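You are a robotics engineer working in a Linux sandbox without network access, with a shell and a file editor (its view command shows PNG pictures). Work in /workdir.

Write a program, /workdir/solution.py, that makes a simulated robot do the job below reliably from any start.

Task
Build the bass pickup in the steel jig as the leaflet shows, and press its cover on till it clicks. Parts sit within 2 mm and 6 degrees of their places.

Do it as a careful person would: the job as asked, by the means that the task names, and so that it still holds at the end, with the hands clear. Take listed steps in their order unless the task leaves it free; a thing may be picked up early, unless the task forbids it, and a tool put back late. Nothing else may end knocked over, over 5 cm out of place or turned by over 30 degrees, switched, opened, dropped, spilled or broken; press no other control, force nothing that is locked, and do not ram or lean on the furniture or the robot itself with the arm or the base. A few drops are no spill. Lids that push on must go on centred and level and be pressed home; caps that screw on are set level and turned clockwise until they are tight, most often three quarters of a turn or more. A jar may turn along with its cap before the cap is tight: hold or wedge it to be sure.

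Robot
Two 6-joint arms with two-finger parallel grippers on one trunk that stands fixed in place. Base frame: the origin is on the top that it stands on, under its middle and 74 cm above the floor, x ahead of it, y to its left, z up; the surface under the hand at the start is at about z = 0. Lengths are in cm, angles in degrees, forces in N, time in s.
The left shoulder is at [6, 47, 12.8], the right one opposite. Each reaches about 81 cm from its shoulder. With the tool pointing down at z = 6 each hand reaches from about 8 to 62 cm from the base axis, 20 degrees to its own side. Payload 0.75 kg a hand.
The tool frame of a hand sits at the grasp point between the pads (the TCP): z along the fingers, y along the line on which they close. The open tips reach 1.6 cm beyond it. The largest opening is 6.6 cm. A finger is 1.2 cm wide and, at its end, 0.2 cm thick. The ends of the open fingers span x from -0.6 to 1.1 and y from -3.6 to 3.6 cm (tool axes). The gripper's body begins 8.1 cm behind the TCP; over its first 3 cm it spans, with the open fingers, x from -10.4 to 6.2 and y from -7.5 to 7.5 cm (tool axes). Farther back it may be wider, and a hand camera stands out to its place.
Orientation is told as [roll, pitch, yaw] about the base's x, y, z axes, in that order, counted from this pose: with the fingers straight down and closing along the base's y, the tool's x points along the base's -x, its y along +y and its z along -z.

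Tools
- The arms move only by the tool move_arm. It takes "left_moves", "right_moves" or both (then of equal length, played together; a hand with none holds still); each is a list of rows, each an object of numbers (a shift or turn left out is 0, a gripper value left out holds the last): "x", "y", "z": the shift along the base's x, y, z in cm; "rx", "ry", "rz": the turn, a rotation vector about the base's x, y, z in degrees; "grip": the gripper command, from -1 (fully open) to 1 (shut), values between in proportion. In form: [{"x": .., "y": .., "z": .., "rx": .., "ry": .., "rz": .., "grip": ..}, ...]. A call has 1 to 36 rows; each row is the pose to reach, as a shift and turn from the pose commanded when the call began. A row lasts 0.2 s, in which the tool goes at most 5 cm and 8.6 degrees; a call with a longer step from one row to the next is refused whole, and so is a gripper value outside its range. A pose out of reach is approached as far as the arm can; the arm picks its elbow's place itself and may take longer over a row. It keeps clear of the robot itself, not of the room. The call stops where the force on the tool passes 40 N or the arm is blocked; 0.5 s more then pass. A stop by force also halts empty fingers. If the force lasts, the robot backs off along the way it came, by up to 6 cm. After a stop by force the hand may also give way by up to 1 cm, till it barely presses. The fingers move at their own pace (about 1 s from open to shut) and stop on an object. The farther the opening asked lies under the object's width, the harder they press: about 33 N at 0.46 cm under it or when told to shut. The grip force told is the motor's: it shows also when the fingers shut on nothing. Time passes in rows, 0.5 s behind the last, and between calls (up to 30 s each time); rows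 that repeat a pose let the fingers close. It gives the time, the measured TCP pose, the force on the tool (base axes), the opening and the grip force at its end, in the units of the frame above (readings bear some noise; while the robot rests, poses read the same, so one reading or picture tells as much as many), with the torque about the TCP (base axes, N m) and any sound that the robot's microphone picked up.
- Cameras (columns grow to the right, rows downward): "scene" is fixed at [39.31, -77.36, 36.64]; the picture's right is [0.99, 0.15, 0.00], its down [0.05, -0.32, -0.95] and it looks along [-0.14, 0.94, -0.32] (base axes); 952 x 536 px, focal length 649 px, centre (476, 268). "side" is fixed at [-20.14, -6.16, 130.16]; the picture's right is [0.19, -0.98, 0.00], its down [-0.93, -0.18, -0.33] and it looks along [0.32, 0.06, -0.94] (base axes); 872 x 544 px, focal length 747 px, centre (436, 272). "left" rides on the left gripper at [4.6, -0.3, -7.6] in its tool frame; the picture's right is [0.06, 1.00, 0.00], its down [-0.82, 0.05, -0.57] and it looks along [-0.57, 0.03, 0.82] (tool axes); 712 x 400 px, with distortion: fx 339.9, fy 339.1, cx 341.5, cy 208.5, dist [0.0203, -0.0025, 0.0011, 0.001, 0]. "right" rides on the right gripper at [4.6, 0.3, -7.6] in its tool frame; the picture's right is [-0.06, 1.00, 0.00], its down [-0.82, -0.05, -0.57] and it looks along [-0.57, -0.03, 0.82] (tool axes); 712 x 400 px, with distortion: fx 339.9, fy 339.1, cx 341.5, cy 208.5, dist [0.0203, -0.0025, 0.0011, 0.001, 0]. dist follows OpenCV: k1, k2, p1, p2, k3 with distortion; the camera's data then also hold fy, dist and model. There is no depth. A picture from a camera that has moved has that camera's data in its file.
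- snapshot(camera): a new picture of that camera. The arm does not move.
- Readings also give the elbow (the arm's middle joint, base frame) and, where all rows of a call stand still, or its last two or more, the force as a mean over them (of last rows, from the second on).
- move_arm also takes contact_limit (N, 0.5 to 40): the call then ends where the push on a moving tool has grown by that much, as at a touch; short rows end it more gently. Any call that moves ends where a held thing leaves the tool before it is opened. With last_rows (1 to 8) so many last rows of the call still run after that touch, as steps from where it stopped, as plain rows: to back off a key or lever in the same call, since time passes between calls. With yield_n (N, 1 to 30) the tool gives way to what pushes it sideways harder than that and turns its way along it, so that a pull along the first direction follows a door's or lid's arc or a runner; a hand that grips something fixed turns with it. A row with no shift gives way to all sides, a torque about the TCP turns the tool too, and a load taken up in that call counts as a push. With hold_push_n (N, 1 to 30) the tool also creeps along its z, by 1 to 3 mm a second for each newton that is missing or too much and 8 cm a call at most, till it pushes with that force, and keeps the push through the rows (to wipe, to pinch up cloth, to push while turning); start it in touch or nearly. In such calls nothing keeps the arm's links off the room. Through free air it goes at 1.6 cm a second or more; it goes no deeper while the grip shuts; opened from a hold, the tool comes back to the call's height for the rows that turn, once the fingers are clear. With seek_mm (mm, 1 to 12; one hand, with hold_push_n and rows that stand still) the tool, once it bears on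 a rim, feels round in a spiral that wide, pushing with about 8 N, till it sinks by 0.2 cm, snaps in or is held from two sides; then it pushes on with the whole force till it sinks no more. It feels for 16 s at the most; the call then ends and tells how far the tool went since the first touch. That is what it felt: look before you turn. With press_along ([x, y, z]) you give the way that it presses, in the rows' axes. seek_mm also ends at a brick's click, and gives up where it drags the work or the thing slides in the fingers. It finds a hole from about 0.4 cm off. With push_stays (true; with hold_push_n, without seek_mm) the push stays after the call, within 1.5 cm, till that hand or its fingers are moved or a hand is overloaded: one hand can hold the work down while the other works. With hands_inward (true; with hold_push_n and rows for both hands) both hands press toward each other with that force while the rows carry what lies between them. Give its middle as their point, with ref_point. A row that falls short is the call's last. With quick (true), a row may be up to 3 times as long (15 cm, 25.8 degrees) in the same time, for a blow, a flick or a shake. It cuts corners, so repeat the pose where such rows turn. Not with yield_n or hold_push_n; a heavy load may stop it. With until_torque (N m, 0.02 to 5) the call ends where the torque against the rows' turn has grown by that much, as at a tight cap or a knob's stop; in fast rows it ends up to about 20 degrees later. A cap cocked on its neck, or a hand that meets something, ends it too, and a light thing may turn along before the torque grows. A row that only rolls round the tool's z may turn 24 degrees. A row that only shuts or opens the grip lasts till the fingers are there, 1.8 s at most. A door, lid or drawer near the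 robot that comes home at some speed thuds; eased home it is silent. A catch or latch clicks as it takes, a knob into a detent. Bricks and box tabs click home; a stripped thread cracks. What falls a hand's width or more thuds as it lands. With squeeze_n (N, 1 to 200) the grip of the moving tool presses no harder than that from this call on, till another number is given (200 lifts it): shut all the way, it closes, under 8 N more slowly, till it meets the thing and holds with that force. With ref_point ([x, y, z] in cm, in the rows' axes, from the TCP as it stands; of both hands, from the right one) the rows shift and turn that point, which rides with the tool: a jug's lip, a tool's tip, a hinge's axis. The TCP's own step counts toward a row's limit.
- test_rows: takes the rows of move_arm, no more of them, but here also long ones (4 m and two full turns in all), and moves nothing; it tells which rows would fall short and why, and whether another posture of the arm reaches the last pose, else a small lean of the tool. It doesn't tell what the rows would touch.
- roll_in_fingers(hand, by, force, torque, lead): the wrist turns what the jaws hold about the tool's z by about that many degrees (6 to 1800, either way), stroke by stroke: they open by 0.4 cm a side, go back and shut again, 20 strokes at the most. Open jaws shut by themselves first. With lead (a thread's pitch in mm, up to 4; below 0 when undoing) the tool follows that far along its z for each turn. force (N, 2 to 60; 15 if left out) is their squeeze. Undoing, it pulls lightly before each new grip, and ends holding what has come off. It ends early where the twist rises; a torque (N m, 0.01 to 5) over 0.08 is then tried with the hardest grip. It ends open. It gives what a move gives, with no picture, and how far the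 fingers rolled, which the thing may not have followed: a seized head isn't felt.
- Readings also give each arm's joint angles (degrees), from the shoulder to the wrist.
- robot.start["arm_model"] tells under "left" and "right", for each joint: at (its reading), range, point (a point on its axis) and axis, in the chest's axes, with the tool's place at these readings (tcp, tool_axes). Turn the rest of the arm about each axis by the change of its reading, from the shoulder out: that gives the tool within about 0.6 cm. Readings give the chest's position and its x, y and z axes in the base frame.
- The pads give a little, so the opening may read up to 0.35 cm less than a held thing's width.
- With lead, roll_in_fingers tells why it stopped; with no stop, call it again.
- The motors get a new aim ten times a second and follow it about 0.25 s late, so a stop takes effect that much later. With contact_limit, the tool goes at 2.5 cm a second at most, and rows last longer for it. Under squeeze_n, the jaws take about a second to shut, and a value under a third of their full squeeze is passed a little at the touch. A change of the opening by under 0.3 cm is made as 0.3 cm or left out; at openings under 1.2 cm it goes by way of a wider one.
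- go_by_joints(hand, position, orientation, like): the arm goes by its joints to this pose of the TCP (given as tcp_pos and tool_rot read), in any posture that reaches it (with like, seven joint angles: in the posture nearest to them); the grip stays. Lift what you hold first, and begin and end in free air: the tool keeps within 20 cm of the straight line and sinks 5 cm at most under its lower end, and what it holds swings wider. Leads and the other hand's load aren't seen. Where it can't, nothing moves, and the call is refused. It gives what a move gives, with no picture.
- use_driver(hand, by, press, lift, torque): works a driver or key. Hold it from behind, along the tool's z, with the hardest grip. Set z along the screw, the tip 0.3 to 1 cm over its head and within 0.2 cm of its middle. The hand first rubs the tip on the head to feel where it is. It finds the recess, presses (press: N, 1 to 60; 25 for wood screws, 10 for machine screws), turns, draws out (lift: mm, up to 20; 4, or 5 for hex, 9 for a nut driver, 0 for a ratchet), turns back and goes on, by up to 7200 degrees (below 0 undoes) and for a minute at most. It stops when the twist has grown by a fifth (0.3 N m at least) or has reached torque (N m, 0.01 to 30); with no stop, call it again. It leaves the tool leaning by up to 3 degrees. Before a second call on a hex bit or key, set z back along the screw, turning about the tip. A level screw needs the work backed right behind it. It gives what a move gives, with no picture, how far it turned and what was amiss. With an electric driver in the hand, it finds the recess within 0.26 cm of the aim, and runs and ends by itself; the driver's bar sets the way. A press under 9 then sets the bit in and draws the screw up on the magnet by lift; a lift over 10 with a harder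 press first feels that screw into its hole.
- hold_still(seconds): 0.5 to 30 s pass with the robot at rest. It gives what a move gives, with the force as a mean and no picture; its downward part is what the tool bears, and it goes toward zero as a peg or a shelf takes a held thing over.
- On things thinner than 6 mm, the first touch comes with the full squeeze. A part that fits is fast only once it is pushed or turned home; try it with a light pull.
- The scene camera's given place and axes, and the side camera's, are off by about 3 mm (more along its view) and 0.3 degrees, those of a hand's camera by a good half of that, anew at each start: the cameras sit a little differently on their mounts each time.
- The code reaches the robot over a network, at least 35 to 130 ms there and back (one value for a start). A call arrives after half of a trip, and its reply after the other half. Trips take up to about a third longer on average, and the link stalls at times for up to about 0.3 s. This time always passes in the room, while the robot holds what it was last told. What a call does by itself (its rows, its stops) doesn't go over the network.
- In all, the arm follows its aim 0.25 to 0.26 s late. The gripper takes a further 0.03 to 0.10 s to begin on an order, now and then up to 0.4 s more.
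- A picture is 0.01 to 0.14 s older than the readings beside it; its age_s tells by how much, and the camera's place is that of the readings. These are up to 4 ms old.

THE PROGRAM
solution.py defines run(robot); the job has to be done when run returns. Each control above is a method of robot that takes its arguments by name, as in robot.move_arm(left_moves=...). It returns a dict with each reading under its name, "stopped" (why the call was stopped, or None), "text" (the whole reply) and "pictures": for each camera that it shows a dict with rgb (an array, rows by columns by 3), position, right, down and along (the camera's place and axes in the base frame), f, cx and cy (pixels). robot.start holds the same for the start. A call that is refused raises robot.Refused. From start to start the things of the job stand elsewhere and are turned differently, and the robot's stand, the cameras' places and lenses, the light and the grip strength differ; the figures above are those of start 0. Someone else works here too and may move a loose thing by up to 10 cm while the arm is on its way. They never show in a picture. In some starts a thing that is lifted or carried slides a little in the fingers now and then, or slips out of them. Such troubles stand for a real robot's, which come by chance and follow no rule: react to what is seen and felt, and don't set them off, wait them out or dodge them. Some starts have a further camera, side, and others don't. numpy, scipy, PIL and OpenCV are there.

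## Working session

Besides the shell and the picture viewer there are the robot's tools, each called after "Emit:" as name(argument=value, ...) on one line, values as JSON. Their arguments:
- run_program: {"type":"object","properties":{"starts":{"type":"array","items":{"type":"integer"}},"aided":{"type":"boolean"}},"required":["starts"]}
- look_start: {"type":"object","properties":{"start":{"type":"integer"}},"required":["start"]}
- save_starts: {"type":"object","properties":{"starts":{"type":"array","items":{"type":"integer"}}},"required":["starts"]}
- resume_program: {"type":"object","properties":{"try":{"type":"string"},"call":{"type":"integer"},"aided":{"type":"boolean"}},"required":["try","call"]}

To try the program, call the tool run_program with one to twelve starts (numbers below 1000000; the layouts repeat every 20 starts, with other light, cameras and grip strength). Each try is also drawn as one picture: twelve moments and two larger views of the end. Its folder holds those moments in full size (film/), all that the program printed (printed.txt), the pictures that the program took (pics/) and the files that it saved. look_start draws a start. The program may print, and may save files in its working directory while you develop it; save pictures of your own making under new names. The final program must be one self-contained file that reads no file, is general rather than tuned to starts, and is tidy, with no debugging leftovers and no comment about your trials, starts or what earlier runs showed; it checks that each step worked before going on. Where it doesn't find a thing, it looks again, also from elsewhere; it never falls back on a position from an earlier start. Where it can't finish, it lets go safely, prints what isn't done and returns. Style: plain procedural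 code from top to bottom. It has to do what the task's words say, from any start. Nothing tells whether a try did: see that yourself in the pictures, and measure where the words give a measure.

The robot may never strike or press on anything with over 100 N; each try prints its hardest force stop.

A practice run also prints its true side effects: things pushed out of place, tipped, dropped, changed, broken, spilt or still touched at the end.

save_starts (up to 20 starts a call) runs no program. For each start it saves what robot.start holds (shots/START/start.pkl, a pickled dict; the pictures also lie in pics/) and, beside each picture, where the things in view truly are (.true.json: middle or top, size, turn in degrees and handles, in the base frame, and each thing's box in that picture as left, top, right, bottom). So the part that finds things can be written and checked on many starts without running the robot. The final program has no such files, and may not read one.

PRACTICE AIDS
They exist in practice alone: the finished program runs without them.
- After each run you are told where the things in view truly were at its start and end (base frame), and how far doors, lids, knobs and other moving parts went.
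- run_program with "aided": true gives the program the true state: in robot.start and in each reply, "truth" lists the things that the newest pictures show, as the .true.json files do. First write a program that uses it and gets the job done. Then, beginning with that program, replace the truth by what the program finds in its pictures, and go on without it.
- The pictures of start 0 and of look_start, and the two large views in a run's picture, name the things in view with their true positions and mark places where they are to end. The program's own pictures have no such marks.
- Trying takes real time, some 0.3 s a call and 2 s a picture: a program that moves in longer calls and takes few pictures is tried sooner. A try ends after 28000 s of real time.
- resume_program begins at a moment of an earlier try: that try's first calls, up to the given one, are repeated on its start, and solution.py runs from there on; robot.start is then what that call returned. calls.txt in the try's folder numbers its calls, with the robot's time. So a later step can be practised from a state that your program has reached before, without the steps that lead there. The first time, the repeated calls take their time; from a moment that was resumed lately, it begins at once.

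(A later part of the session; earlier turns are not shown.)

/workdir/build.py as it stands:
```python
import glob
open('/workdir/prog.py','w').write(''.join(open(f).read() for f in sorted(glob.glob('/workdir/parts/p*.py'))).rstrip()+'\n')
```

```bash
cd /workdir; ls; python3 build.py; wc -l prog.py; sed -n 1,420p prog.py
```

```text
__pycache__
ba.py
build.py
cr.py
dbg.py
dev.py
dev_wrapper.py
e1.py
e2.py
e3.py
e4.py
e5.py
e6.py
ed.py
ev.py
exp1.py
harness.py
kin.py
kin0.py
lf.sh
lg.py
models.py
mont.py
mot.py
parts
parts_c11
parts_c12
parts_c12b
parts_c13
parts_c5
parts_c8
parts_c9
parts_old
pics
plot.py
prog.py
runs
shots
sm.py
solution.py
st.py
start0
sv.py
t1.py
t10.py
t11.py
t12.py
t13.py
t14.py
t15.py
t16.py
t17.py
t18.py
t19.py
t2.py
t20.py
t21.py
t22.py
t23.py
t24.py
t25.py
t26.py
t27.py
t28.py
t29.py
t3.py
t30.py
t31.py
t32.py
t33.py
t34.py
t35.py
t36.py
t37.py
t38.py
t39.py
t4.py
t40.py
t41.py
t42.py
t43.py
t44.py
t45.py
t46.py
t47.py
t48.py
t49.py
t5.py
t50.py
t51.py
t52.py
t53.py
t54.py
t55.py
t56.py
t57.py
t58.py
t59.py
t6.py
t60.py
t61.py
t62.py
t63.py
t64.py
t65.py
t66.py
t67.py
t68.py
t69.py
t7.py
t70.py
t71.py
t72.py
t73.py
t74.py
t75.py
t76.py
t77.py
t78.py
t79.py
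t8.py
t80.py
t81.py
t9.py
tmp
vis.py
x_dip.py
2024 prog.py
"""Builds the bass pickup in its jig: base plate, two bars, two coils, eight poles, cover.

Lengths are in cm. A pose is a 4 x 4 matrix. A part's frame sits in the middle of its
underside, with x along its length and z up.
"""
import cv2
import numpy as np
from scipy.spatial.transform import Rotation

SIDE = {"left": 1, "right": -1}
TOOL_DOWN = np.diag([-1.0, 1.0, -1.0, 1.0])
UPPER_ARM, FOREARM, HAND, ELBOW_SET = 30.594, 30.0, 20.0, 11.31

state = {}
arms = {}


class Trouble(Exception):
    """A step did not go as planned."""


# ---------------------------------------------------------------- poses

def turn(axis, degrees):
    """Poses turned about axis 0, 1 or 2."""
    angle = np.radians(degrees)
    pose = np.tile(np.eye(4), np.shape(angle) + (1, 1))
    i, j = (axis + 1) % 3, (axis + 2) % 3
    pose[..., i, i] = pose[..., j, j] = np.cos(angle)
    pose[..., j, i] = np.sin(angle)
    pose[..., i, j] = -np.sin(angle)
    return pose


def shift(x=0.0, y=0.0, z=0.0):
    offset = np.stack(np.broadcast_arrays(x, y, z), -1)
    pose = np.tile(np.eye(4), offset.shape[:-1] + (1, 1))
    pose[..., :3, 3] = offset
    return pose


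def invert(pose):
    return np.linalg.inv(pose)


def apply(pose, points):
    return np.asarray(points) @ np.swapaxes(pose[..., :3, :3], -1, -2) + pose[..., None, :3, 3]


def from_twist(twist):
    """The pose for a shift and a rotation vector (radians)."""
    pose = shift(*twist[:3])
    pose[:3, :3] = cv2.Rodrigues(np.array(twist[3:], float))[0]
    return pose


def to_twist(pose):
    return np.concatenate([pose[..., :3, 3], Rotation.from_matrix(pose[..., :3, :3]).as_rotvec()], -1)


def heading(pose):
    return np.degrees(np.arctan2(pose[1, 0], pose[0, 0]))


def tilt(pose):
    return np.degrees(np.arccos(np.clip(pose[..., 2, 2], -1, 1)))


def unit(vector):
    return vector / (np.linalg.norm(vector, axis=-1, keepdims=True) + 1e-12)


def grid(*axes):
    return [a.ravel() for a in np.meshgrid(*axes, indexing="ij")]


# ---------------------------------------------------------------- arm model

def shoulder(hand):
    return shift(6, 47 * SIDE[hand], 12.8)


def forward(hand, q):
    """The tool pose that six joint angles give on an ideal arm."""
    q, sign = np.moveaxis(q, -1, 0), -SIDE[hand]
    return (shoulder(hand) @ turn(2, sign * q[0]) @ turn(1, q[1] + ELBOW_SET) @ shift(z=UPPER_ARM)
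            @ turn(1, q[2] - ELBOW_SET) @ shift(z=FOREARM) @ turn(2, sign * q[3]) @ turn(1, q[4])
            @ turn(2, sign * q[5]) @ shift(z=HAND))


def backward(hand, tool):
    """The joint angles of an ideal arm for a tool pose."""
    x, y, z = np.moveaxis(tool[..., :3, 3] - HAND * tool[..., :3, 2] - shoulder(hand)[:3, 3], -1, 0)
    bend = np.arccos(np.clip((x * x + y * y + z * z - UPPER_ARM ** 2 - FOREARM ** 2)
                             / (2 * UPPER_ARM * FOREARM), -1, 1))
    lean = np.arctan2(np.hypot(x, y), z) - np.arctan2(FOREARM * np.sin(bend), UPPER_ARM + FOREARM * np.cos(bend))
    waist, lean, bend = np.degrees([np.arctan2(y, x), lean, bend])
    wrist = turn(1, -lean - bend) @ turn(2, -waist) @ tool
    roll, spin = np.degrees([np.arctan2(wrist[..., 1, 2], wrist[..., 0, 2]),
                             np.arctan2(wrist[..., 2, 1], -wrist[..., 2, 0])])
    sign = -SIDE[hand]
    return np.stack([sign * waist, lean - ELBOW_SET, bend + ELBOW_SET, sign * roll, tilt(wrist), sign * spin], -1)


def weight_load(q):
    """How hard the arm's own weight loads the shoulder and the elbow (about 1 at work)."""
    elbow = np.sin(np.radians(q[..., 1] + q[..., 2]))
    return np.stack([0.92 * np.sin(np.radians(q[..., 1] + ELBOW_SET)) + 0.6 * elbow, elbow], -1)


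# What is unknown about each arm, with its likely size: six joint offsets and the bending of
# two joints (degrees), then the twists of the arm's foot and of its camera.
ARM_DOUBT = np.array([2, 1, 1, 3, 2, 4, 0.5, 0.5,
                      0.15, 0.15, 0.15, 0.002, 0.002, 0.002,
                      0.2, 0.2, 0.35, 0.004, 0.004, 0.004])


def joint_error(q, errors):
    error = errors[:6] + np.zeros_like(q)
    error[..., 1:3] += errors[6:8] * (weight_load(q) - 1)
    return error


def foot_error(hand, errors):
    return shoulder(hand) @ from_twist(errors[8:14]) @ invert(shoulder(hand))


def tool_pose(hand, q, errors=None):
    """Where the tool truly is when the joints read q."""
    errors = arms[hand]["errors"] if errors is None else errors
    return foot_error(hand, errors) @ forward(hand, q + joint_error(q, errors))


def joints_for(hand, tool):
    """What the joints read when the tool truly is at this pose."""
    errors = arms[hand]["errors"]
    q = backward(hand, invert(foot_error(hand, errors)) @ tool)
    return q - joint_error(q - errors[:6], errors)


def camera_mount(hand, errors=None):
    errors = arms[hand]["errors"] if errors is None else errors
    return arms[hand]["mount"] @ from_twist(errors[14:])


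def camera_pose(view):
    return tool_pose(view["hand"], view["q"]) @ camera_mount(view["hand"])


def jig_pose(place=None):
    x, y, yaw = state["jig"] if place is None else place
    return shift(x, y) @ turn(2, yaw)


def sighting_misses(values):
    """How far each sighting is, in its own doubt, from what a guess of the jig's place and the arms' errors gives."""
    misses = []
    for hand, errors in zip(SIDE, values[3:].reshape(2, -1)):
        to_camera = invert(camera_mount(hand, errors))
        for seen, weight in arms[hand]["finger sightings"]:
            misses.append(weight @ to_twist(invert(seen) @ to_camera))
        if arms[hand]["jig sightings"]:
            q, seen, weight = (np.array(column) for column in zip(*arms[hand]["jig sightings"]))
            expected = to_camera @ invert(tool_pose(hand, q, errors)) @ jig_pose(values[:3])
            misses.append((weight @ to_twist(invert(seen) @ expected)[..., None])[..., 0])
    return np.vstack(misses)


def calibrate():
    """Updates the jig's place and the errors of both arms, trusting a sighting the less the worse it fits."""
    values = np.concatenate([state["jig"]] + [arms[hand]["errors"] for hand in SIDE])
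    scale = np.concatenate([[30, 30, 100], ARM_DOUBT, ARM_DOUBT])
    for _ in range(2):
        misses = sighting_misses(values).ravel()
        slope = np.array([sighting_misses(values + step).ravel() - misses for step in np.diag(scale * 1e-5)]) / 1e-5
        astray, step = np.append([0, 0, 0], values[3:]) / scale, np.zeros(len(values))
        for _ in range(6):
            trust = np.repeat((1 + np.square(misses - step @ slope).reshape(-1, 6).sum(1) / 40) ** -0.5, 6)
            step = np.linalg.solve(slope * trust @ slope.T + np.eye(len(values)), slope * trust @ misses + astray)
        values = values - scale * step
    state["jig"] = values[:3]
    for hand, errors in zip(SIDE, values[3:].reshape(2, -1)):
        arms[hand]["errors"] = errors


# ---------------------------------------------------------------- motion

WIDEST = 6.6
SHOULDER = 1
JOINT_LOW = np.array([-65, -90, 24, -150, 12, -172])
JOINT_HIGH = np.array([76.4, 66, 170, 150, 123, 172])
FARTHEST_LOW, FARTHEST_HIGH = JOINT_LOW - 4, JOINT_HIGH + [0.4, 2, 4, 4, 2, 2]


def read_pose(hand):
    reply = state["reply"]
    pose = shift(*reply[hand + "_tcp_pos"])
    pose[:3, :3] = Rotation.from_euler("xyz", reply[hand + "_tool_rot"], degrees=True).as_matrix()
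    return pose @ TOOL_DOWN


def read_joints(hand):
    return backward(hand, read_pose(hand))


def read_opening(hand):
    return state["reply"][hand + "_gripper_width"]


def tool_now(hand):
    return tool_pose(hand, read_joints(hand))


def slack(q):
    """The command lead that just bears the arm's weight, and the further lead that friction takes up."""
    load = weight_load(q)[0]
    return np.array([0, -0.95 * load, -0.4, 0, 0, 0]), np.array([0.03, 0.45 + 0.5 * abs(load), 0.12, 0, 0, 0])


def as_row(start, pose):
    step = np.concatenate([pose[:3, 3] - start[:3, 3], np.degrees(to_twist(pose @ invert(start))[3:])])
    return dict(zip(("x", "y", "z", "rx", "ry", "rz"), map(float, step)))


def set_command(hand, q):
    """Commands the arm outright to q, close to where it stands, after which its commanded pose is known."""
    robot, pose = state["robot"], forward(hand, q)
    angles = Rotation.from_matrix((pose @ TOOL_DOWN)[:3, :3]).as_euler("xyz", degrees=True)
    try:
        state["reply"] = robot.go_by_joints(hand=hand, position=pose[:3, 3].tolist(), orientation=angles.tolist())
    except robot.Refused as refusal:
        print(refusal)
    arms[hand].update(command=q, lead=np.zeros(6), way=np.zeros(6))


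def back_off(hand):
    """Lifts the hand a little after a call that left its commanded pose unknown."""
    state["reply"] = state["robot"].move_arm(**{hand + "_moves": [{"z": z} for z in (1.0, 2.5, 4.0, 4.0)]})
    q = np.clip(read_joints(hand), JOINT_LOW, JOINT_HIGH - 1)
    set_command(hand, q + slack(q)[0])


def send(hand, commands, opening=None, **options):
    """Plays joint commands as rows of tool poses."""
    arm, poses = arms[hand], []
    start, last = forward(hand, arm["command"]), arm["command"]
    for command in np.minimum(commands, FARTHEST_HIGH + 0.15):
        path = forward(hand, np.linspace(last, command, 13))
        step = np.linalg.norm(to_twist(invert(path[:-1]) @ path[1:]).reshape(-1, 2, 3), axis=2)
        count = int(12 * (step / [4.5, 0.125]).max()) + 1
        poses += list(forward(hand, np.linspace(last, command, count + 1)[1:]))
        last = command
    while poses:
        rows = []
        for pose in poses[:36]:
            row = as_row(start, pose)
            if np.linalg.norm([row["rx"], row["ry"], row["rz"]]) > 80:
                break
            rows.append(row if opening is None else dict(row, grip=float(1 - 2 * min(opening, WIDEST) / WIDEST)))
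        reply = state["reply"] = state["robot"].move_arm(**{hand + "_moves": rows}, **options)
        start, poses = poses[len(rows) - 1], poses[len(rows):]
        if reply["stopped"] or "out of reach" in reply["text"] or \
                np.linalg.norm(read_pose(hand)[:3, 3] - start[:3, 3]) > 4:
            arm["refused"].append(read_joints(hand))
            back_off(hand)
            raise Trouble("the %s arm was stopped: %s" % (hand, reply["stopped"] or "it fell short"))
    arm["command"] = last


def follow(hand, path, opening=None, learn=0.5):
    """Moves through joint readings, leading each joint by its sag and friction.

    The move ends with a small shake of the shoulder's command, which lets the joints come to
    rest close to their aim. What they still miss is added to the lead.
    """
    arm, last, commands = arms[hand], read_joints(hand), []
    for q in path:
        arm["way"] = np.where(abs(q - last) > 0.02, np.sign(q - last), arm["way"] * [1, 0, 1, 1, 1, 1])
        sag, friction = slack(q)
        way = arm["way"][1]
        lead = sag + arm["lead"] + arm["way"] * friction + [0, arm["shoulder lead"][way], 0, 0, 0, 0]
        if way and not commands:
            commands.append(last + lead)
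        commands.append(q + lead)
        last = q
    rest, shake = commands[-1].copy(), np.array([0, 0.4, 0, 0, 0, 0])
    rest[1] = last[1] + sag[1]
    commands = commands + commands[-1:] if way else commands[:-1]
    send(hand, commands + [rest - shake, rest + shake, rest], opening)
    miss = learn * np.clip(last - read_joints(hand), -0.5, 0.5)
    arm["lead"] = np.clip(arm["lead"] + miss * [1, 0, 1, 1, 1, 1], -0.8, 0.8)
    if way:
        arm["shoulder lead"][way] = np.clip(arm["shoulder lead"][way] + miss[1], -1, 1)


def reachable(q):
    return np.all((q > FARTHEST_LOW) & (q < FARTHEST_HIGH), -1)


def glide(hand, goal, opening=None, pace=1.5, learn=0.5):
    """Moves the tool along a straight line and slows down toward its end."""
    start = tool_now(hand)
    twist = to_twist(invert(start) @ goal)
    count = int(max(np.linalg.norm(twist[:3]) / pace, np.linalg.norm(twist[3:]) / 0.08)) + 2
    shares = 1 - (1 - np.arange(1, count + 1) / count) ** 1.6
    path = joints_for(hand, np.array([start @ from_twist(twist * share) for share in shares]))
    if not reachable(path[-1]):
        raise Trouble("the %s arm cannot reach there" % hand)
    follow(hand, np.clip(path, FARTHEST_LOW, FARTHEST_HIGH), opening, learn)


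def gap(tools, tool, point):
    """How far a point that rides with the tool, and the tool's turn, are from where other poses put them."""
    moved = (tools - tool) @ np.append(point, 1)
    return np.concatenate([moved[..., :3], to_twist(tools @ invert(tool))[..., 3:]], -1)


def joint_step(hand, goal, point, still=()):
    """The turns of all but some still joints that bring a point of the tool to where the goal pose puts it."""
    q, weight = read_joints(hand), np.array([1, 1, 0.6, 2, 2, 4])
    tool, moves = tool_pose(hand, q), np.delete(np.eye(6), still, 0)
    slope = gap(tool_pose(hand, q + 0.01 * moves), tool, point) / 0.01 * weight
    return np.linalg.lstsq(slope.T, gap(goal, tool, point) * weight, rcond=None)[0] @ moves


def creep(hand, step, rows=1, learn=0):
    """Turns the joints by a small step, keeping the lead that they have now."""
    q, arm = read_joints(hand), arms[hand]
    sag, friction = slack(q)
    arm["lead"] = np.clip((arm["command"] - q - sag - arm["way"] * friction) * [1, 0, 1, 1, 1, 1], -0.8, 0.8)
    follow(hand, np.minimum(np.linspace(q, q + step, rows + 1)[1:], FARTHEST_HIGH), learn=learn)


def settle(hand, goal, point, across, upright, tries=2):
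    """Creeps until a point that rides with the tool is where the goal pose puts it.

    Small errors are left to the light joints, since the shoulder sticks. Returns the miss.
    """
    for attempt in range(tries + 1):
        miss = gap(goal, tool_now(hand), point)
        if attempt == tries or (np.hypot(*miss[:2]) + 3 * max(abs(miss[5]) - 0.004, 0) < across
                                and abs(miss[2]) < upright and np.hypot(*miss[3:5]) < 0.025):
            return miss
        step = joint_step(hand, goal, point)
        if abs(step[SHOULDER]) < 0.3:
            step = joint_step(hand, goal, point, [SHOULDER]) * (0.6 if np.linalg.norm(miss[:3]) < 0.12 else 0.8)
        creep(hand, np.clip(step, -3, 3), learn=0.5 if step[SHOULDER] else 0)


def dip(hand, goal, learn=0.0):
    """Lowers the tool straight down to a pose, with each joint led by what it needs while it slides that way."""
    if joints_for(hand, goal)[SHOULDER] < read_joints(hand)[SHOULDER] - 0.15:
        glide(hand, shift(z=0.6) @ goal)
    arm, depth = arms[hand], max(tool_now(hand)[2, 3] - goal[2, 3], 0)
    path = joints_for(hand, shift(z=np.linspace(depth, 0, int(depth / 0.25) + 2)) @ goal)
    if not reachable(path[-1]):
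        raise Trouble("the %s arm cannot reach there" % hand)
    sag, friction = slack(path[-1])
    arm["way"] = np.sign(path[-1] - read_joints(hand))
    lead = sag + friction * [arm["way"][0], 1, 1, 0, 0, 0] + arm["dip lead"]
    send(hand, [*path, path[-1]] + lead)
    arm["dip lead"] = np.clip(arm["dip lead"] + learn * np.clip(path[-1] - read_joints(hand), -0.4, 0.4), -0.8, 0.8)


def set_opening(hand, opening, rows=4, **options):
    send(hand, [arms[hand]["command"]] * rows, opening, **options)


def wake(robot):
    """Sets up what is known at the outset and takes command of both arms."""
    state.clear()
    state.update(robot=robot, reply=robot.start, working="left", things=[], built=[], boards=[], tried=[],
                 offset=np.eye(4), leaflet=(MAP_X[-1], MAP_Y[0], MAP_Y[-1]))
    for hand in SIDE:
        arms[hand] = {"errors": np.zeros(len(ARM_DOUBT)), "shoulder lead": {-1: -0.2, 0: 0.0, 1: -0.1},
                      "dip lead": np.array([0, -0.14, 0.33, 0.07, -0.21, -0.08]),
                      "mount": invert(read_pose(hand)) @ picture_pose(robot.start["pictures"][hand]),
                      "finger sightings": [], "jig sightings": [], "refused": [],
                      "table tone": np.array([-0.24, -0.2, 4.7])}
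    for hand in SIDE:
        q = read_joints(hand)
        set_command(hand, q + slack(q)[0])


# ---------------------------------------------------------------- edge models
# An edge point is a row of position, direction, shade and side. Outlines run anticlockwise.
# The shade tells which side of the edge is darker, the side from where alone it shows.

INSIDE, OUTSIDE = 1, -1


def edge_line(start, end, count, shade=0, side=0):
    start, end = np.array(start, float), np.array(end, float)
    share = (np.arange(count)[:, None] + 0.5) / count
    return np.c_[start + (end - start) * share, np.tile([*unit(end - start), shade, side], (count, 1))]


def edge_sides(x, y, z, half_x, half_y, count, shade=0, side=0):
    return np.vstack([edge_line([x - sign * half_x, y - sign * half_y, z], [x + sign * half_x, y - sign * half_y, z],
                                count, shade, side) for sign in (1, -1)])


def edge_ends(x, y, z, half_x, half_y, count, shade=0, side=0):
    return np.vstack([edge_line([x + sign * half_x, y - sign * half_y, z], [x + sign * half_x, y + sign * half_y, z],
                                count, shade, side) for sign in (1, -1)])


def edge_rectangle(z, half_x, half_y, corner, spacing=0.45, shade=0, side=0):
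    return np.vstack([edge_sides(0, 0, z, half_x - corner, half_y, int(2 * half_x / spacing) + 2, shade, side),
                      edge_ends(0, 0, z, half_x, half_y - corner, int(2 * half_y / spacing) + 2, shade, side)])


def edge_circle(x, y, z, radius, count, shade=0, side=0):
    angle = np.arange(count) * 2 * np.pi / count
    return np.c_[x + radius * np.cos(angle), y + radius * np.sin(angle), np.full(count, z),
                 -np.sin(angle), np.cos(angle), np.tile([0, shade, side], (count, 1))]


def block(x, y, half_x, half_y, bottom, top):
    return [x - half_x, y - half_y, bottom, x + half_x, y + half_y, top]
```

```bash
cd /workdir; sed -n 420,860p prog.py
```

```text
    return [x - half_x, y - half_y, bottom, x + half_x, y + half_y, top]


def model(edges, blocks, slips=()):
    """A shape: its edges, the blocks that hide edges, and the shifts by which a fit of it may go astray."""
    return {"edges": np.vstack(edges), "blocks": np.array(blocks, float).reshape(-1, 6), "slips": slips}


def lengthwise(*steps):
    return shift(np.outer(steps, [1, -1]).ravel())


ROWS = (1.175, -1.175)
HOLES = (-2.7, -0.9, 0.9, 2.7)
PINS = (-4.05, 4.05)
FLOOR, DECK, LEDGE = 0.27, 0.65, 1.05
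SIZE = {"jig": (14.4, 9.0, 2.0), "plate": (9.2, 4.6, LEDGE), "bar": (6.0, 1.2, 0.8), "coil": (9.0, 2.2, 1.3),
        "upright coil": (9.0, 1.3, 2.2), "upturned coil": (9.0, 2.2, 1.3), "pole": (0.95, 0.95, 1.8),
        "lying pole": (1.8, 0.95, 0.95), "cover": (9.7, 5.1, 2.3)}
COIL_OUTLINE = [edge_sides(0, 0, 1.27, 3.9, 1.097, 20), edge_ends(0, 0, 1.27, 4.5, 0.55, 7),
                edge_rectangle(0, 4.5, 1.1, 0.55, 0.9, side=OUTSIDE)]
MODELS = {
    "jig": model([edge_rectangle(2, 7.2, 4.49, 0.4, 0.6), edge_rectangle(2, 4.745, 2.447, 0.2, shade=INSIDE)],
                 [block(0, 0, 7.2, 4.5, 0, 1.7)]),
    "plate": model([edge_ends(0, 0, LEDGE, 4.6, 2.05, 12), edge_sides(0, 0, DECK, 3.2, 2.3, 18),
                    edge_ends(0, 0, LEDGE, 3.42, 2.05, 16, INSIDE),
                    edge_ends(0, 0, DECK, 3.42, 2.05, 10, OUTSIDE, INSIDE),
                    edge_rectangle(0, 4.6, 2.3, 0.3, 0.9, side=OUTSIDE)]
                   + [edge_sides(x, 0, LEDGE, 0.35, 2.3, 4) for x in (-4.0, 4.0)]
                   + [edge_ends(0, y, DECK - 0.07, 3.035, 0.5, 4, INSIDE, INSIDE) for y in ROWS]
                   + [edge_ends(0, y, FLOOR, 3.035, 0.5, 4, OUTSIDE, INSIDE) for y in ROWS]
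                   + [edge_sides(0, y, FLOOR, 2.8, 0.63, 10, OUTSIDE, INSIDE) for y in ROWS]
                   + [edge_sides(0, y, DECK, 2.8, 0.725, 10, INSIDE) for y in ROWS]
                   + [edge_circle(x, y, LEDGE, 0.15, 20, INSIDE, OUTSIDE) for x in PINS for y in ROWS],
                   [block(0, 0, 4.6, 2.3, 0, FLOOR), block(0, 0, 4.6, 0.44, 0, DECK)]
                   + [block(0, y, 4.6, 0.195, 0, DECK) for y in (-2.105, 2.105)]
                   + [block(x, 0, 0.59, 2.3, 0, LEDGE) for x in (-4.01, 4.01)]
                   + [block(x, y, 0.15, 0.15, 0, 1.8) for x in PINS for y in ROWS], lengthwise(0.2, 0.6, 1.2)),
    "bar": model([edge_sides(0, 0, 0.8, 2.8, 0.6, 18), edge_ends(0, 0, 0.8, 3, 0.5, 7),
                  edge_rectangle(0, 3, 0.6, 0.1, side=OUTSIDE)], [block(0, 0, 3, 0.6, 0, 0.8)],
                 lengthwise(0.2, 0.4, 0.6, 0.8, 1.0, 1.2)),
    "coil": model(COIL_OUTLINE + [edge_circle(x, 0, 1.3, 0.57, 14, INSIDE, OUTSIDE) for x in HOLES]
                  + [edge_circle(x, 0, 1.22, 0.49, 12, INSIDE, INSIDE) for x in HOLES]
                  + [edge_circle(x, 0, 1.3, 0.182, 8) for x in PINS],
                  [block(0, 0, 4.5, 1.1, 0, 1.2)], lengthwise(0.2, 0.4, 0.9, 1.8)),
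    "upturned coil": model(COIL_OUTLINE + [edge_circle(x, 0, 1.3, 0.5, 24) for x in HOLES],
                           [block(0, 0, 4.5, 1.1, 0, 1.2)], lengthwise(0.2, 0.4, 0.9, 1.8)),
    "upright coil": model([edge_sides(0, 0, 2.2, 3.9, 0.65, 14, side=INSIDE),
                           edge_sides(0, 0, 2.1, 3.9, 0.55, 14, OUTSIDE), edge_ends(0, 0, 1.1, 4.42, 0.45, 10),
                           edge_sides(0, 0, 0, 3.9, 0.65, 14, side=OUTSIDE)],
                          [block(0, 0, 3.7, 0.65, 0, 2.05)], lengthwise(0.3, 0.6, 1.0)),
    "pole": model([edge_circle(0, 0, 1.8, 0.41, 24)], [block(0, 0, 0.42, 0.42, 0, 1.8)]),
    "lying pole": model([edge_rectangle(0.475, 0.9, 0.475, 0.1)], [block(0, 0, 0.9, 0.475, 0, 0.95)]),
    "cover": model([edge_rectangle(2.3, 4.85, 2.55, 0.35), edge_rectangle(0, 4.85, 2.55, 0.35, 0.7, side=OUTSIDE)]
                   + [edge_circle(x, y, 2.3, 0.535, 12, INSIDE) for x in HOLES for y in ROWS],
                   [block(0, 0, 4.85, 2.55, 0, 2.3)], lengthwise(0.2, 1.8)),
}
POLE_TOP = model([edge_circle(0, 0, 1.8, 0.41, 32), edge_circle(0, 0, 1.735, 0.475, 24, side=INSIDE)], [])
HELD_POLE = model([POLE_TOP["edges"], edge_circle(0, 0, 0.065, 0.475, 40, side=OUTSIDE)]
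                  + [edge_line([0, y, 0.15], [0, y, 0.9], 4) for y in (-0.475, 0.475)], [])

# The corners of a fingertip and the ways in which the finger's edges run up from them, in the
# tool frame, for the finger on the +y side of a shut gripper.
TIP_FRONT, TIP_BACK = np.array([0.84, 0.0, 1.6]), np.array([-0.125, 0.0, 1.6])
UP_FRONT, UP_BACK = np.array([0.205, 0.416, -1.0]), np.array([-0.348, 0.093, -1.0])
TIP_THICKNESS = np.array([0.0, 0.296, 0.0])
PINCH = (TIP_FRONT + TIP_BACK) / 2


def on_finger(points, opening, side):
    return (np.asarray(points) + [0, opening / 2, 0]) * [1, side, 1]


def finger_model(opening):
    lines = ((TIP_FRONT + TIP_THICKNESS + 3 * UP_FRONT, TIP_FRONT + TIP_THICKNESS + 0.3 * UP_FRONT, 14),
             (0.85 * TIP_FRONT + 0.15 * TIP_BACK, 0.15 * TIP_FRONT + 0.85 * TIP_BACK, 8),
             (TIP_BACK + 0.3 * UP_BACK, TIP_BACK + 3 * UP_BACK, 14))
    return model([edge_line(*on_finger(ends, opening, side), count, side)
                  for *ends, count in lines for side in (1, -1)], [])


def block_corners(box):
    return np.stack(grid(box[[0, 3]], box[[1, 4]], box[[2, 5]]), 1)


# ---------------------------------------------------------------- pictures

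def picture_pose(picture):
    pose = shift(*picture["position"])
    left, _, right = np.linalg.svd(np.c_[picture["right"], picture["down"], picture["along"]])
    pose[:3, :3] = left @ right
    return pose


def project(view, points):
    """The pixels of points given in the camera's frame."""
    depth = np.maximum(points[..., 2], 0.3)
    x, y = points[..., 0] / depth, points[..., 1] / depth
    k1, k2, p1, p2, k3 = view["dist"]
    r = np.minimum(x * x + y * y, 3)
    grow = 1 + r * (k1 + r * (k2 + r * k3))
    return np.stack([x * grow + 2 * p1 * x * y + p2 * (r + 2 * x * x),
                     y * grow + p1 * (r + 2 * y * y) + 2 * p2 * x * y], -1) * view["focal"] + view["centre"]


def without(view, outlines, margin):
    """The view with the hulls of some point sets (in the camera's frame) masked out."""
    covered = np.zeros_like(view["free"])
    for points in outlines:
        cv2.fillConvexPoly(covered, cv2.convexHull(np.round(project(view, points)).astype(np.int32)), 1)
    covered = cv2.dilate(covered, cv2.getStructuringElement(cv2.MORPH_ELLIPSE, (2 * margin + 1,) * 2))
    return dict(view, free=view["free"] & (1 - covered))


def make_view(hand, picture):
    opening, image = read_opening(hand), picture["rgb"].astype(np.float32)
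    smooth = cv2.blur(image, (1, 3))
    view = {"hand": hand, "q": read_joints(hand), "opening": opening, "image": image, "cache": {},
            "grain": np.median(np.linalg.norm(smooth[:, 2:] - smooth[:, :-2], axis=2)),
            "focal": np.array([picture["f"], picture.get("fy", picture["f"])]),
            "centre": np.array([picture["cx"], picture["cy"]]), "dist": picture.get("dist", np.zeros(5)),
            "free": np.ones(picture["rgb"].shape[:2], np.uint8)}
    blade = [TIP_FRONT, TIP_BACK, TIP_FRONT + TIP_THICKNESS, TIP_FRONT + TIP_THICKNESS + 6 * UP_FRONT,
             TIP_BACK + 7 * UP_BACK, TIP_FRONT + 7 * UP_FRONT * [1, 0.22, 1]]
    carriage = [[2.8, 0.55, -4.5], [2.8, 3.2, -4.5], [2.0, 0.45, -3.6], [0.5, 0.6, -6.5], [0.5, 3.2, -6.5]]
    to_camera = invert(camera_mount(hand))
    return without(view, [apply(to_camera, on_finger(points, opening, side))
                          for points in (blade, carriage) for side in (1, -1)], 4)


def look(hand):
    return make_view(hand, state["robot"].snapshot(camera=hand)["pictures"][hand])


def hidden(blocks, points, eye):
    """Which points lie behind one of the blocks, seen from the eye."""
    if not len(blocks):
        return np.zeros(len(points), bool)
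    ray = eye - points
    ray = np.where(abs(ray) < 1e-9, 1e-9, ray)
    low, high = (blocks[:, None, :3] + 0.035 - points) / ray, (blocks[:, None, 3:] - 0.035 - points) / ray
    enter, leave = np.minimum(low, high).max(2), np.maximum(low, high).min(2)
    return ((leave > np.maximum(enter, 0)) & (enter < 1)).any(0)


def edges_in_view(view, shape, pose):
    """The edge points of a shape that face the camera, with their pixels and directions there."""
    edges, eye = shape["edges"], invert(pose)[:3, 3]
    edges = edges[edges[:, 7] * np.cross(edges[:, 3:6], eye - edges[:, :3])[:, 2] >= 0]
    edges = edges[~hidden(shape["blocks"], edges[:, :3], eye)]
    if "screen" in view:
        camera, blocks = view["screen"]
        edges = edges[~hidden(blocks, apply(camera @ pose, edges[:, :3]), camera[:3, 3])]
    pixels = project(view, apply(pose, edges[:, :3]))
    return edges, pixels, unit(project(view, apply(pose, edges[:, :3] + 0.01 * edges[:, 3:6])) - pixels)


def is_free(view, pixels):
    height, width = view["free"].shape
    x, y = np.moveaxis(np.round(pixels).astype(int), -1, 0)
    inside = (x > 2) & (x < width - 3) & (y > 2) & (y < height - 3)
    return inside & (view["free"][np.clip(y, 0, height - 1), np.clip(x, 0, width - 1)] > 0)


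def measure_edges(view, shape, pose, reach):
    """Looks across each edge of a shape for the picture's edge: points, normals, offsets, contrasts."""
    edges, pixels, along = edges_in_view(view, shape, pose)
    keep = is_free(view, pixels)
    edges, pixels, along = edges[keep], pixels[keep], along[keep]
    normal = np.c_[-along[:, 1], along[:, 0]]
    if not len(edges):
        return edges[:, :3], normal, np.zeros(0), np.zeros(0)
    steps = np.arange(-reach - 1.5, reach + 1.6, 0.5)
    profile = sum(cv2.remap(view["image"], ((pixels + side * along)[:, None] + steps[:, None] * normal[:, None])
                            .astype(np.float32), None, cv2.INTER_CUBIC, borderMode=cv2.BORDER_REPLICATE)
                  for side in (-1, 0, 1)) / 3
    change, steps = profile[:, 3:] - profile[:, :-3], (steps[3:] + steps[:-3]) / 2
    contrast = np.maximum(np.linalg.norm(change, axis=2) - 1.4 * view["grain"], 0)
    contrast /= profile.mean((1, 2))[:, None] + 30
    contrast[edges[:, 6:7] * change.sum(2) < 0] = 0
    middle = contrast[:, 1:-1]
    peaks = (middle >= contrast[:, :-2]) & (middle > contrast[:, 2:]) & (middle > 0.015)
    score = peaks * np.sqrt(middle) * np.exp(-0.5 * (steps[1:-1] / (0.6 * reach)) ** 2)
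    best, index = score.argmax(1) + 1, np.arange(len(edges))
    before, at, after = (contrast[index, best + k] for k in (-1, 0, 1))
    offset = steps[best] + np.clip(0.25 * (before - after) / np.minimum(before - 2 * at + after, -1e-9), -0.5, 0.5)
    return edges[:, :3], normal, offset, np.where(score.max(1) > 0, at, 0)


def edge_slopes(view, shape, pose, reach):
    """For each edge point in view: how its offset in the picture changes with the pose, that offset, its contrast."""
    points, normal, offset, contrast = measure_edges(view, shape, pose, reach)
    seen = apply(pose, points)
    pull = normal * view["focal"] / seen[:, 2:]
    pull = np.c_[pull, -(pull * seen[:, :2]).sum(1) / seen[:, 2]] @ pose[:3, :3]
    return np.c_[pull, np.cross(points, pull), offset, contrast]


def fit(view, shape, pose, doubt, pivot=(0, 0, 0), reaches=(6, 4, 3, 2, 2), others=()):
    """Fits a shape's pose in the camera's frame to the edges in a view, and in others given with their cameras' poses.

    doubt is the likely error of the given pose, as a twist about a pivot in the shape's frame. The result
    tells the pose, how many edge points were in view and which share of them the pictures bear out.
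    """
    expected, views, lever = pose, [(view, np.eye(4)), *others], np.eye(6)
    lever[:3, 3:] = np.cross(np.eye(3), pivot).T
    prior = lever.T @ np.diag(1 / np.square(doubt)) @ lever
    for reach in reaches:
        rows = np.vstack([edge_slopes(each, shape, frame @ pose, reach) for each, frame in views])
        slope, offset, contrast = rows[:, :6], rows[:, 6], rows[:, 7]
        step, astray = np.zeros(6), to_twist(invert(expected) @ pose)
        for scale in (0.5 * reach, 0.3 * reach, max(0.2 * reach, 0.5)):
            weight = np.minimum(contrast / 0.15, 1) / (1 + ((offset - slope @ step) / scale) ** 2) ** 2
            knowledge = (slope.T * weight) @ slope + prior
            step = np.linalg.solve(knowledge, slope.T @ (weight * offset) - prior @ astray)
        pose = pose @ from_twist(step)
    agree = np.minimum(contrast / 0.05, 1) * (abs(offset - slope @ step) < 0.8)
    return {"pose": pose, "count": len(rows), "share": agree.sum() / max(len(rows), 1), "knowledge": knowledge}


def edge_maps(view):
    """How near each pixel is to an edge, for eight directions of the edge."""
    if "edges" not in view["cache"]:
        image = cv2.GaussianBlur(view["image"], (0, 0), 1.0)
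        dx, dy = cv2.Sobel(image, -1, 1, 0) / 8, cv2.Sobel(image, -1, 0, 1) / 8
        xx, xy, yy = (dx * dx).sum(2), (dx * dy).sum(2), (dy * dy).sum(2)
        contrast = np.sqrt(xx + yy) / (cv2.GaussianBlur(image.mean(2), (0, 0), 3) + 30)
        strength, angle = np.clip((contrast - 0.012) / 0.05, 0, 1), 0.5 * np.arctan2(2 * xy, xx - yy)
        view["cache"]["edges"] = np.array([
            cv2.GaussianBlur(cv2.dilate((strength * np.cos(angle - k * np.pi / 8) ** 8).astype(np.float32),
                                        np.ones((3, 3))), (0, 0), 1.2) for k in range(8)])
    return view["cache"]["edges"]


def slide(view, shape, poses, radius, count):
    """Slides each pose across the picture and returns the few that match its edges best."""
    maps, found = edge_maps(view), []
    steps = np.arange(-radius, radius + 1, 2)
    offsets = np.stack(grid(steps, steps), 1)
    for pose in poses:
        _, pixels, along = edges_in_view(view, shape, pose)
        direction = np.round(np.arctan2(-along[:, 0], along[:, 1]) / (np.pi / 8)).astype(int) % 8
        moved = np.round(pixels[:, None] + offsets).astype(int)
        free = is_free(view, moved)
        moved *= free[..., None]
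        score = (maps[direction[:, None], moved[..., 1], moved[..., 0]] * free).sum(0)
        score = (score / (free.sum(0) + 0.2 * len(pixels) + 0.1)).astype(np.float32).reshape(len(steps), -1)
        peaks = np.flatnonzero(score == cv2.dilate(score, np.ones((5, 5))))
        for k in peaks[np.argsort(-score.ravel()[peaks])[:2]]:
            sideways = np.append(offsets[k] / view["focal"] * pose[2, 3], 0)
            found.append((score.ravel()[k], shift(*sideways) @ pose))
    return [pose for _, pose in sorted(found, key=lambda entry: -entry[0])[:count]]


def merit(match):
    return match["share"] * match["count"] / (match["count"] + 10)


def is_borne_out(match, kind, share, in_view):
    """Whether a fit had enough of a part's edges in view, and the pictures bear out enough of these."""
    return match["share"] > share and match["count"] > in_view * len(MODELS[kind]["edges"])


def unslipped(view, shape, match, doubt, pivot=(0, 0, 0)):
    """A fit, or a clearly better one a little way off: a long shape's sides match wherever its ends are."""
    rivals = [fit(view, shape, match["pose"] @ slip, doubt, pivot, (4, 3, 2, 2)) for slip in shape["slips"]]
    return max([match] + [rival for rival in rivals if merit(rival) > 1.05 * merit(match)], key=merit)


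def locate(view, shape, poses, doubt, radius, count=4, pivot=(0, 0, 0)):
    """The best fit of a shape near any of some guessed poses."""
    fits = [fit(view, shape, pose, doubt, pivot, (4, 3, 2, 2)) for pose in slide(view, shape, poses, radius, count)]
    return unslipped(view, shape, max(fits, key=merit), doubt, pivot)


def track(view, shape, poses, doubt, radius, pivot=(0, 0, 0)):
    """The fit of a shape at the first pose, unless one farther off is clearly better."""
    near = fit(view, shape, poses[0], doubt, pivot)
    far = locate(view, shape, poses, doubt, radius, 3, pivot)
    return far if merit(far) > 1.1 * merit(near) else near


# ---------------------------------------------------------------- finding things

CELL = 0.25
MAP_X, MAP_Y = np.arange(-6, 64, CELL), np.arange(-52, 52, CELL)
BOARD, RACK = 0.9, 1.6
LEAFLET_LEAN = 0.65
COLOUR = {"jig": "steel", "plate": "red", "cover": "pale", "coil": "dull", "bar": "dull", "upright coil": "copper"}
NEEDED = {"cover": 1, "plate": 1, "coil": 2, "bar": 2, "pole": 8}
ROUNDED = ("pole", "lying pole", "upright coil")
HALF_TURN = turn(2, 180)


def colours(view):
    """Masks of the kinds of surface in a view, judged against the table's green."""
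    if "colours" not in view["cache"]:
        logs = np.log(cv2.GaussianBlur(view["image"], (0, 0), 1.0) + 6)
        tone = np.dstack([logs[..., 0] - logs[..., 1], logs[..., 2] - logs[..., 1], logs[..., 1]])
        table = (tone[..., 0] < -0.1) & (tone[..., 0] + tone[..., 1] < -0.27) & (view["free"] > 0)
        if table.sum() > 4000:
            arms[view["hand"]]["table tone"] = np.median(tone[table], 0)
        red, blue, light = np.moveaxis(tone - arms[view["hand"]]["table tone"], -1, 0)
        grey = (blue > 0.09) & (red > 0.1) & (red < 0.45)
        view["cache"]["colours"] = {
            "wood": (red > 0.42) & (red < 0.66) & (blue < 0.06) & (blue > -0.25),
            "red": (red > 0.72) & (blue > -0.27),
            "copper": (red > 0.6) & (blue < -0.2),
            "steel": grey & (light > -0.3),
            "polished": (abs(red - 0.27) < 0.11) & (blue > 0.04) & (light > -1),
            "dull": (grey & (light < 0.45)) | ((light < -0.9) & (red > 0.1)),
            "pale": (red > 0.17) & (red < 0.42) & (blue > -0.15) & (light > 0.1)}
    return view["cache"]["colours"]


def top_view(view, colour, height):
    """A map of a level plane: 1 where it shows that colour, -1 where another, 0 where it is not seen."""
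    x, y = grid(MAP_X, MAP_Y)
    seen = apply(invert(camera_pose(view)), np.c_[x, y, np.full(len(x), height)])
    pixels = project(view, seen)
    pixels[(seen[:, 2] < 3) | (np.linalg.norm(seen, axis=1) > 48)] = -9
    signs = ((colours(view)[colour] * 2.0 - 1) * view["free"]).astype(np.float32)
    return cv2.remap(signs, pixels.reshape(len(MAP_X), -1, 2).astype(np.float32), None, cv2.INTER_LINEAR)


def on_plane(view, pixels, height):
    """Where the rays through some pixels meet a level plane."""
    camera = camera_pose(view)
    matrix = np.array([[view["focal"][0], 0, view["centre"][0]], [0, view["focal"][1], view["centre"][1]], [0, 0, 1]])
    flat = cv2.undistortPoints(np.reshape(pixels, (-1, 1, 2)).astype(float), matrix, np.array(view["dist"], float))
    rays = np.c_[flat[:, 0], np.ones(len(flat))] @ camera[:3, :3].T
    return camera[:3, 3] + rays * (height - camera[2, 3]) / np.minimum(rays[:, 2:], -1e-3)


def on_table(x, y):
    """Whether a place is clear of the leaflet and of the robot's own mast and feet."""
    foot, right, left = state["leaflet"]
    return (((x < foot - 0.5) | ((x < foot + 10) & ((y < right) | (y > left))))
            & (np.hypot(x, y) > 6.5) & (np.hypot(x - 6, abs(y) - 47) > 11.5))


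def rectangles(view, kind, count, level):
    """The places and headings at which a patch of a part's colour and outline shows best."""
    length, width, height = SIZE[kind]
    plane = top_view(view, COLOUR[kind], level + {"jig": 0, "bar": RACK}.get(kind, 0.6) + height)
    plane *= on_table(MAP_X[:, None], MAP_Y)
    rows, columns = np.nonzero(plane > 0.5)
    if len(rows) * CELL ** 2 < 0.3 * length * width:
        return []
    reach = int(length / 2 / CELL) + 10
    top, left = max(rows.min() - reach, 0), max(columns.min() - reach, 0)
    plane = plane[top:rows.max() + reach, left:columns.max() + reach]
    x, y = np.mgrid[-reach:reach + 1, -reach:reach + 1] * CELL
    yaws, scores = np.arange(0, 180, 7.5), []
    for angle in np.radians(yaws):
        beyond = np.maximum(abs(x * np.cos(angle) + y * np.sin(angle)) - length / 2,
                            abs(y * np.cos(angle) - x * np.sin(angle)) - width / 2)
        inside, around = beyond < 0, (beyond > 0.2) & (beyond < 0.8)
        kernel = 0.6 * inside / inside.sum() - 0.4 * around / around.sum()
        scores.append(cv2.filter2D(plane, -1, kernel.astype(np.float32), borderType=cv2.BORDER_CONSTANT))
    best, yaw = np.max(scores, 0), yaws[np.argmax(scores, 0)]
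    peaks = np.argwhere((best == cv2.dilate(best, np.ones((9, 9)))) & (best > 0.42))
    peaks = sorted(peaks, key=lambda peak: -best[tuple(peak)])[:count]
    return [(MAP_X[top + i], MAP_Y[left + j], yaw[i, j]) for i, j in peaks]


def resting_poses(kind, x, y, yaw, level):
    """The ways in which a part may lie there: flat, or tipped over an edge."""
    flat = {"jig": (0,), "bar": (0, BOARD, RACK)}.get(kind, (0, BOARD))
    tips = (-30, -14, 14, 30) if level or kind == "coil" else (-13, 13) if kind in ("plate", "cover") else ()
    middle = SIZE[kind][2] / 2
    return [shift(x, y, level + z + middle) @ lean @ turn(2, yaw + twist) @ shift(z=-middle)
            for z, lean in [(z, np.eye(4)) for z in flat] + [(0.8, turn(axis, tip)) for axis in (0, 1) for tip in tips]
            for twist in (-4, 0, 4)]


def spread_of(kind, match):
    """How far a fitted pose may be off: by the fit itself and, the farther away, by the arm's errors."""
    eye = invert(match["pose"])[:3, 3]
    length, angle = 0.02 + 0.0003 * eye @ eye, 0.0001 * eye @ eye
    spread = np.linalg.inv(match["knowledge"]) + np.diag([length] * 3 + [angle] * 3) ** 2
    if kind in ROUNDED:
        sight = unit(eye - [0, 0, SIZE[kind][2]])
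        spread[:3, :3] += 0.4 * np.outer(sight, sight)
    return spread


def colour_shares(view, kind, pose, colour=None):
    """How much of a part's top at this pose has a colour, by default its own, and how much of what lies around it."""
    length, width, height = SIZE[kind]
    inside = edge_rectangle(DECK if kind == "plate" else height, length / 2 - 0.3, width / 2 - 0.3, 0.2)
    around = edge_rectangle(height, length / 2 + 0.8, width / 2 + 0.8, 0.2)
    shares = []
    for points in (inside, around):
        pixels = project(view, apply(pose, points[:, :3]))
        x, y = np.round(pixels[is_free(view, pixels)]).astype(int).T
        shares.append(colours(view)[colour or COLOUR[kind]][y, x].sum() / max(len(x), 1))
    return shares


def ground(point, margin=0):
    """The height of the table or of a board at a place, or within a margin of it."""
    near = [np.all(abs(invert(pose) @ [*point[:2], 0, 1])[:2] < half + margin) for pose, half in state["boards"]]
    return BOARD if any(near) else 0


def spot_parts(view, kind, level=0):
    """The fits of all parts of a kind that show clearly in a view, on the table or at a level over it."""
    to_camera, found = invert(camera_pose(view)), []
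    for x, y, yaw in rectangles(view, kind, 4 if COLOUR[kind] == "dull" else 2, level):
        poses = [to_camera @ pose for pose in resting_poses(kind, x, y, yaw, level)]
        radius = int(np.clip(550 / poses[0][2, 3], 14, 44))
        lean = 0.01 if kind == "bar" and not level else 0.25
        match = locate(view, MODELS[kind], poses, [1, 1, 0.8, lean, lean, 0.2], radius, 6, (0, 0, SIZE[kind][2]))
        inside, around = colour_shares(view, kind, match["pose"])
        if is_borne_out(match, kind, 0.72 if kind == "bar" else 0.62, 0.35) \
                and inside > 0.75 and around < (0.7 if level else 0.45):
            found.append(match)
    return found


def spot_poles(view, level=None):
    """The kinds and fits of the poles in a view: patches of polished steel, round if one stands, oblong if it lies.

    A pole that is known to rest at some level may show less cleanly.
    """
    to_camera, found, known = invert(camera_pose(view)), [], level is not None
    mask = cv2.morphologyEx(colours(view)["polished"] * view["free"], cv2.MORPH_OPEN, np.ones((3, 3)))
    _, labels, stats, middles = cv2.connectedComponentsWithStats(mask)
    cut_off = labels[cv2.erode(view["free"], np.ones((5, 5)), borderValue=0) == 0]
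    for label in np.setdiff1d(np.flatnonzero((stats[:, 4] > 30) & (stats[:, 4] < 4000)), cut_off):
        rows, columns = np.nonzero(labels == label)
        fullness = len(rows) / (4 * np.pi * np.sqrt(np.linalg.det(np.cov(rows, columns) + np.eye(2) / 12)))
        light = view["image"][rows, columns].mean(1)
        glints = np.percentile(light, 90) > 1.3 * np.median(light)
        for kind, top, (shortest, longest) in (("pole", 1.8, (0.33, 0.6)), ("lying pole", 0.7, (0.8, 1.25))):
            base = level if known else ground(on_plane(view, middles[label], top + BOARD / 2)[0])
            points = on_plane(view, np.c_[columns, rows], base + top)[:, :2]
            spreads, axes = np.linalg.eigh(np.cov(points.T))
            narrow, wide = 2 * np.sqrt(abs(spreads))
            clean = fullness > 0.84 if known else fullness > 0.925 and (glints or kind == "pole")
```

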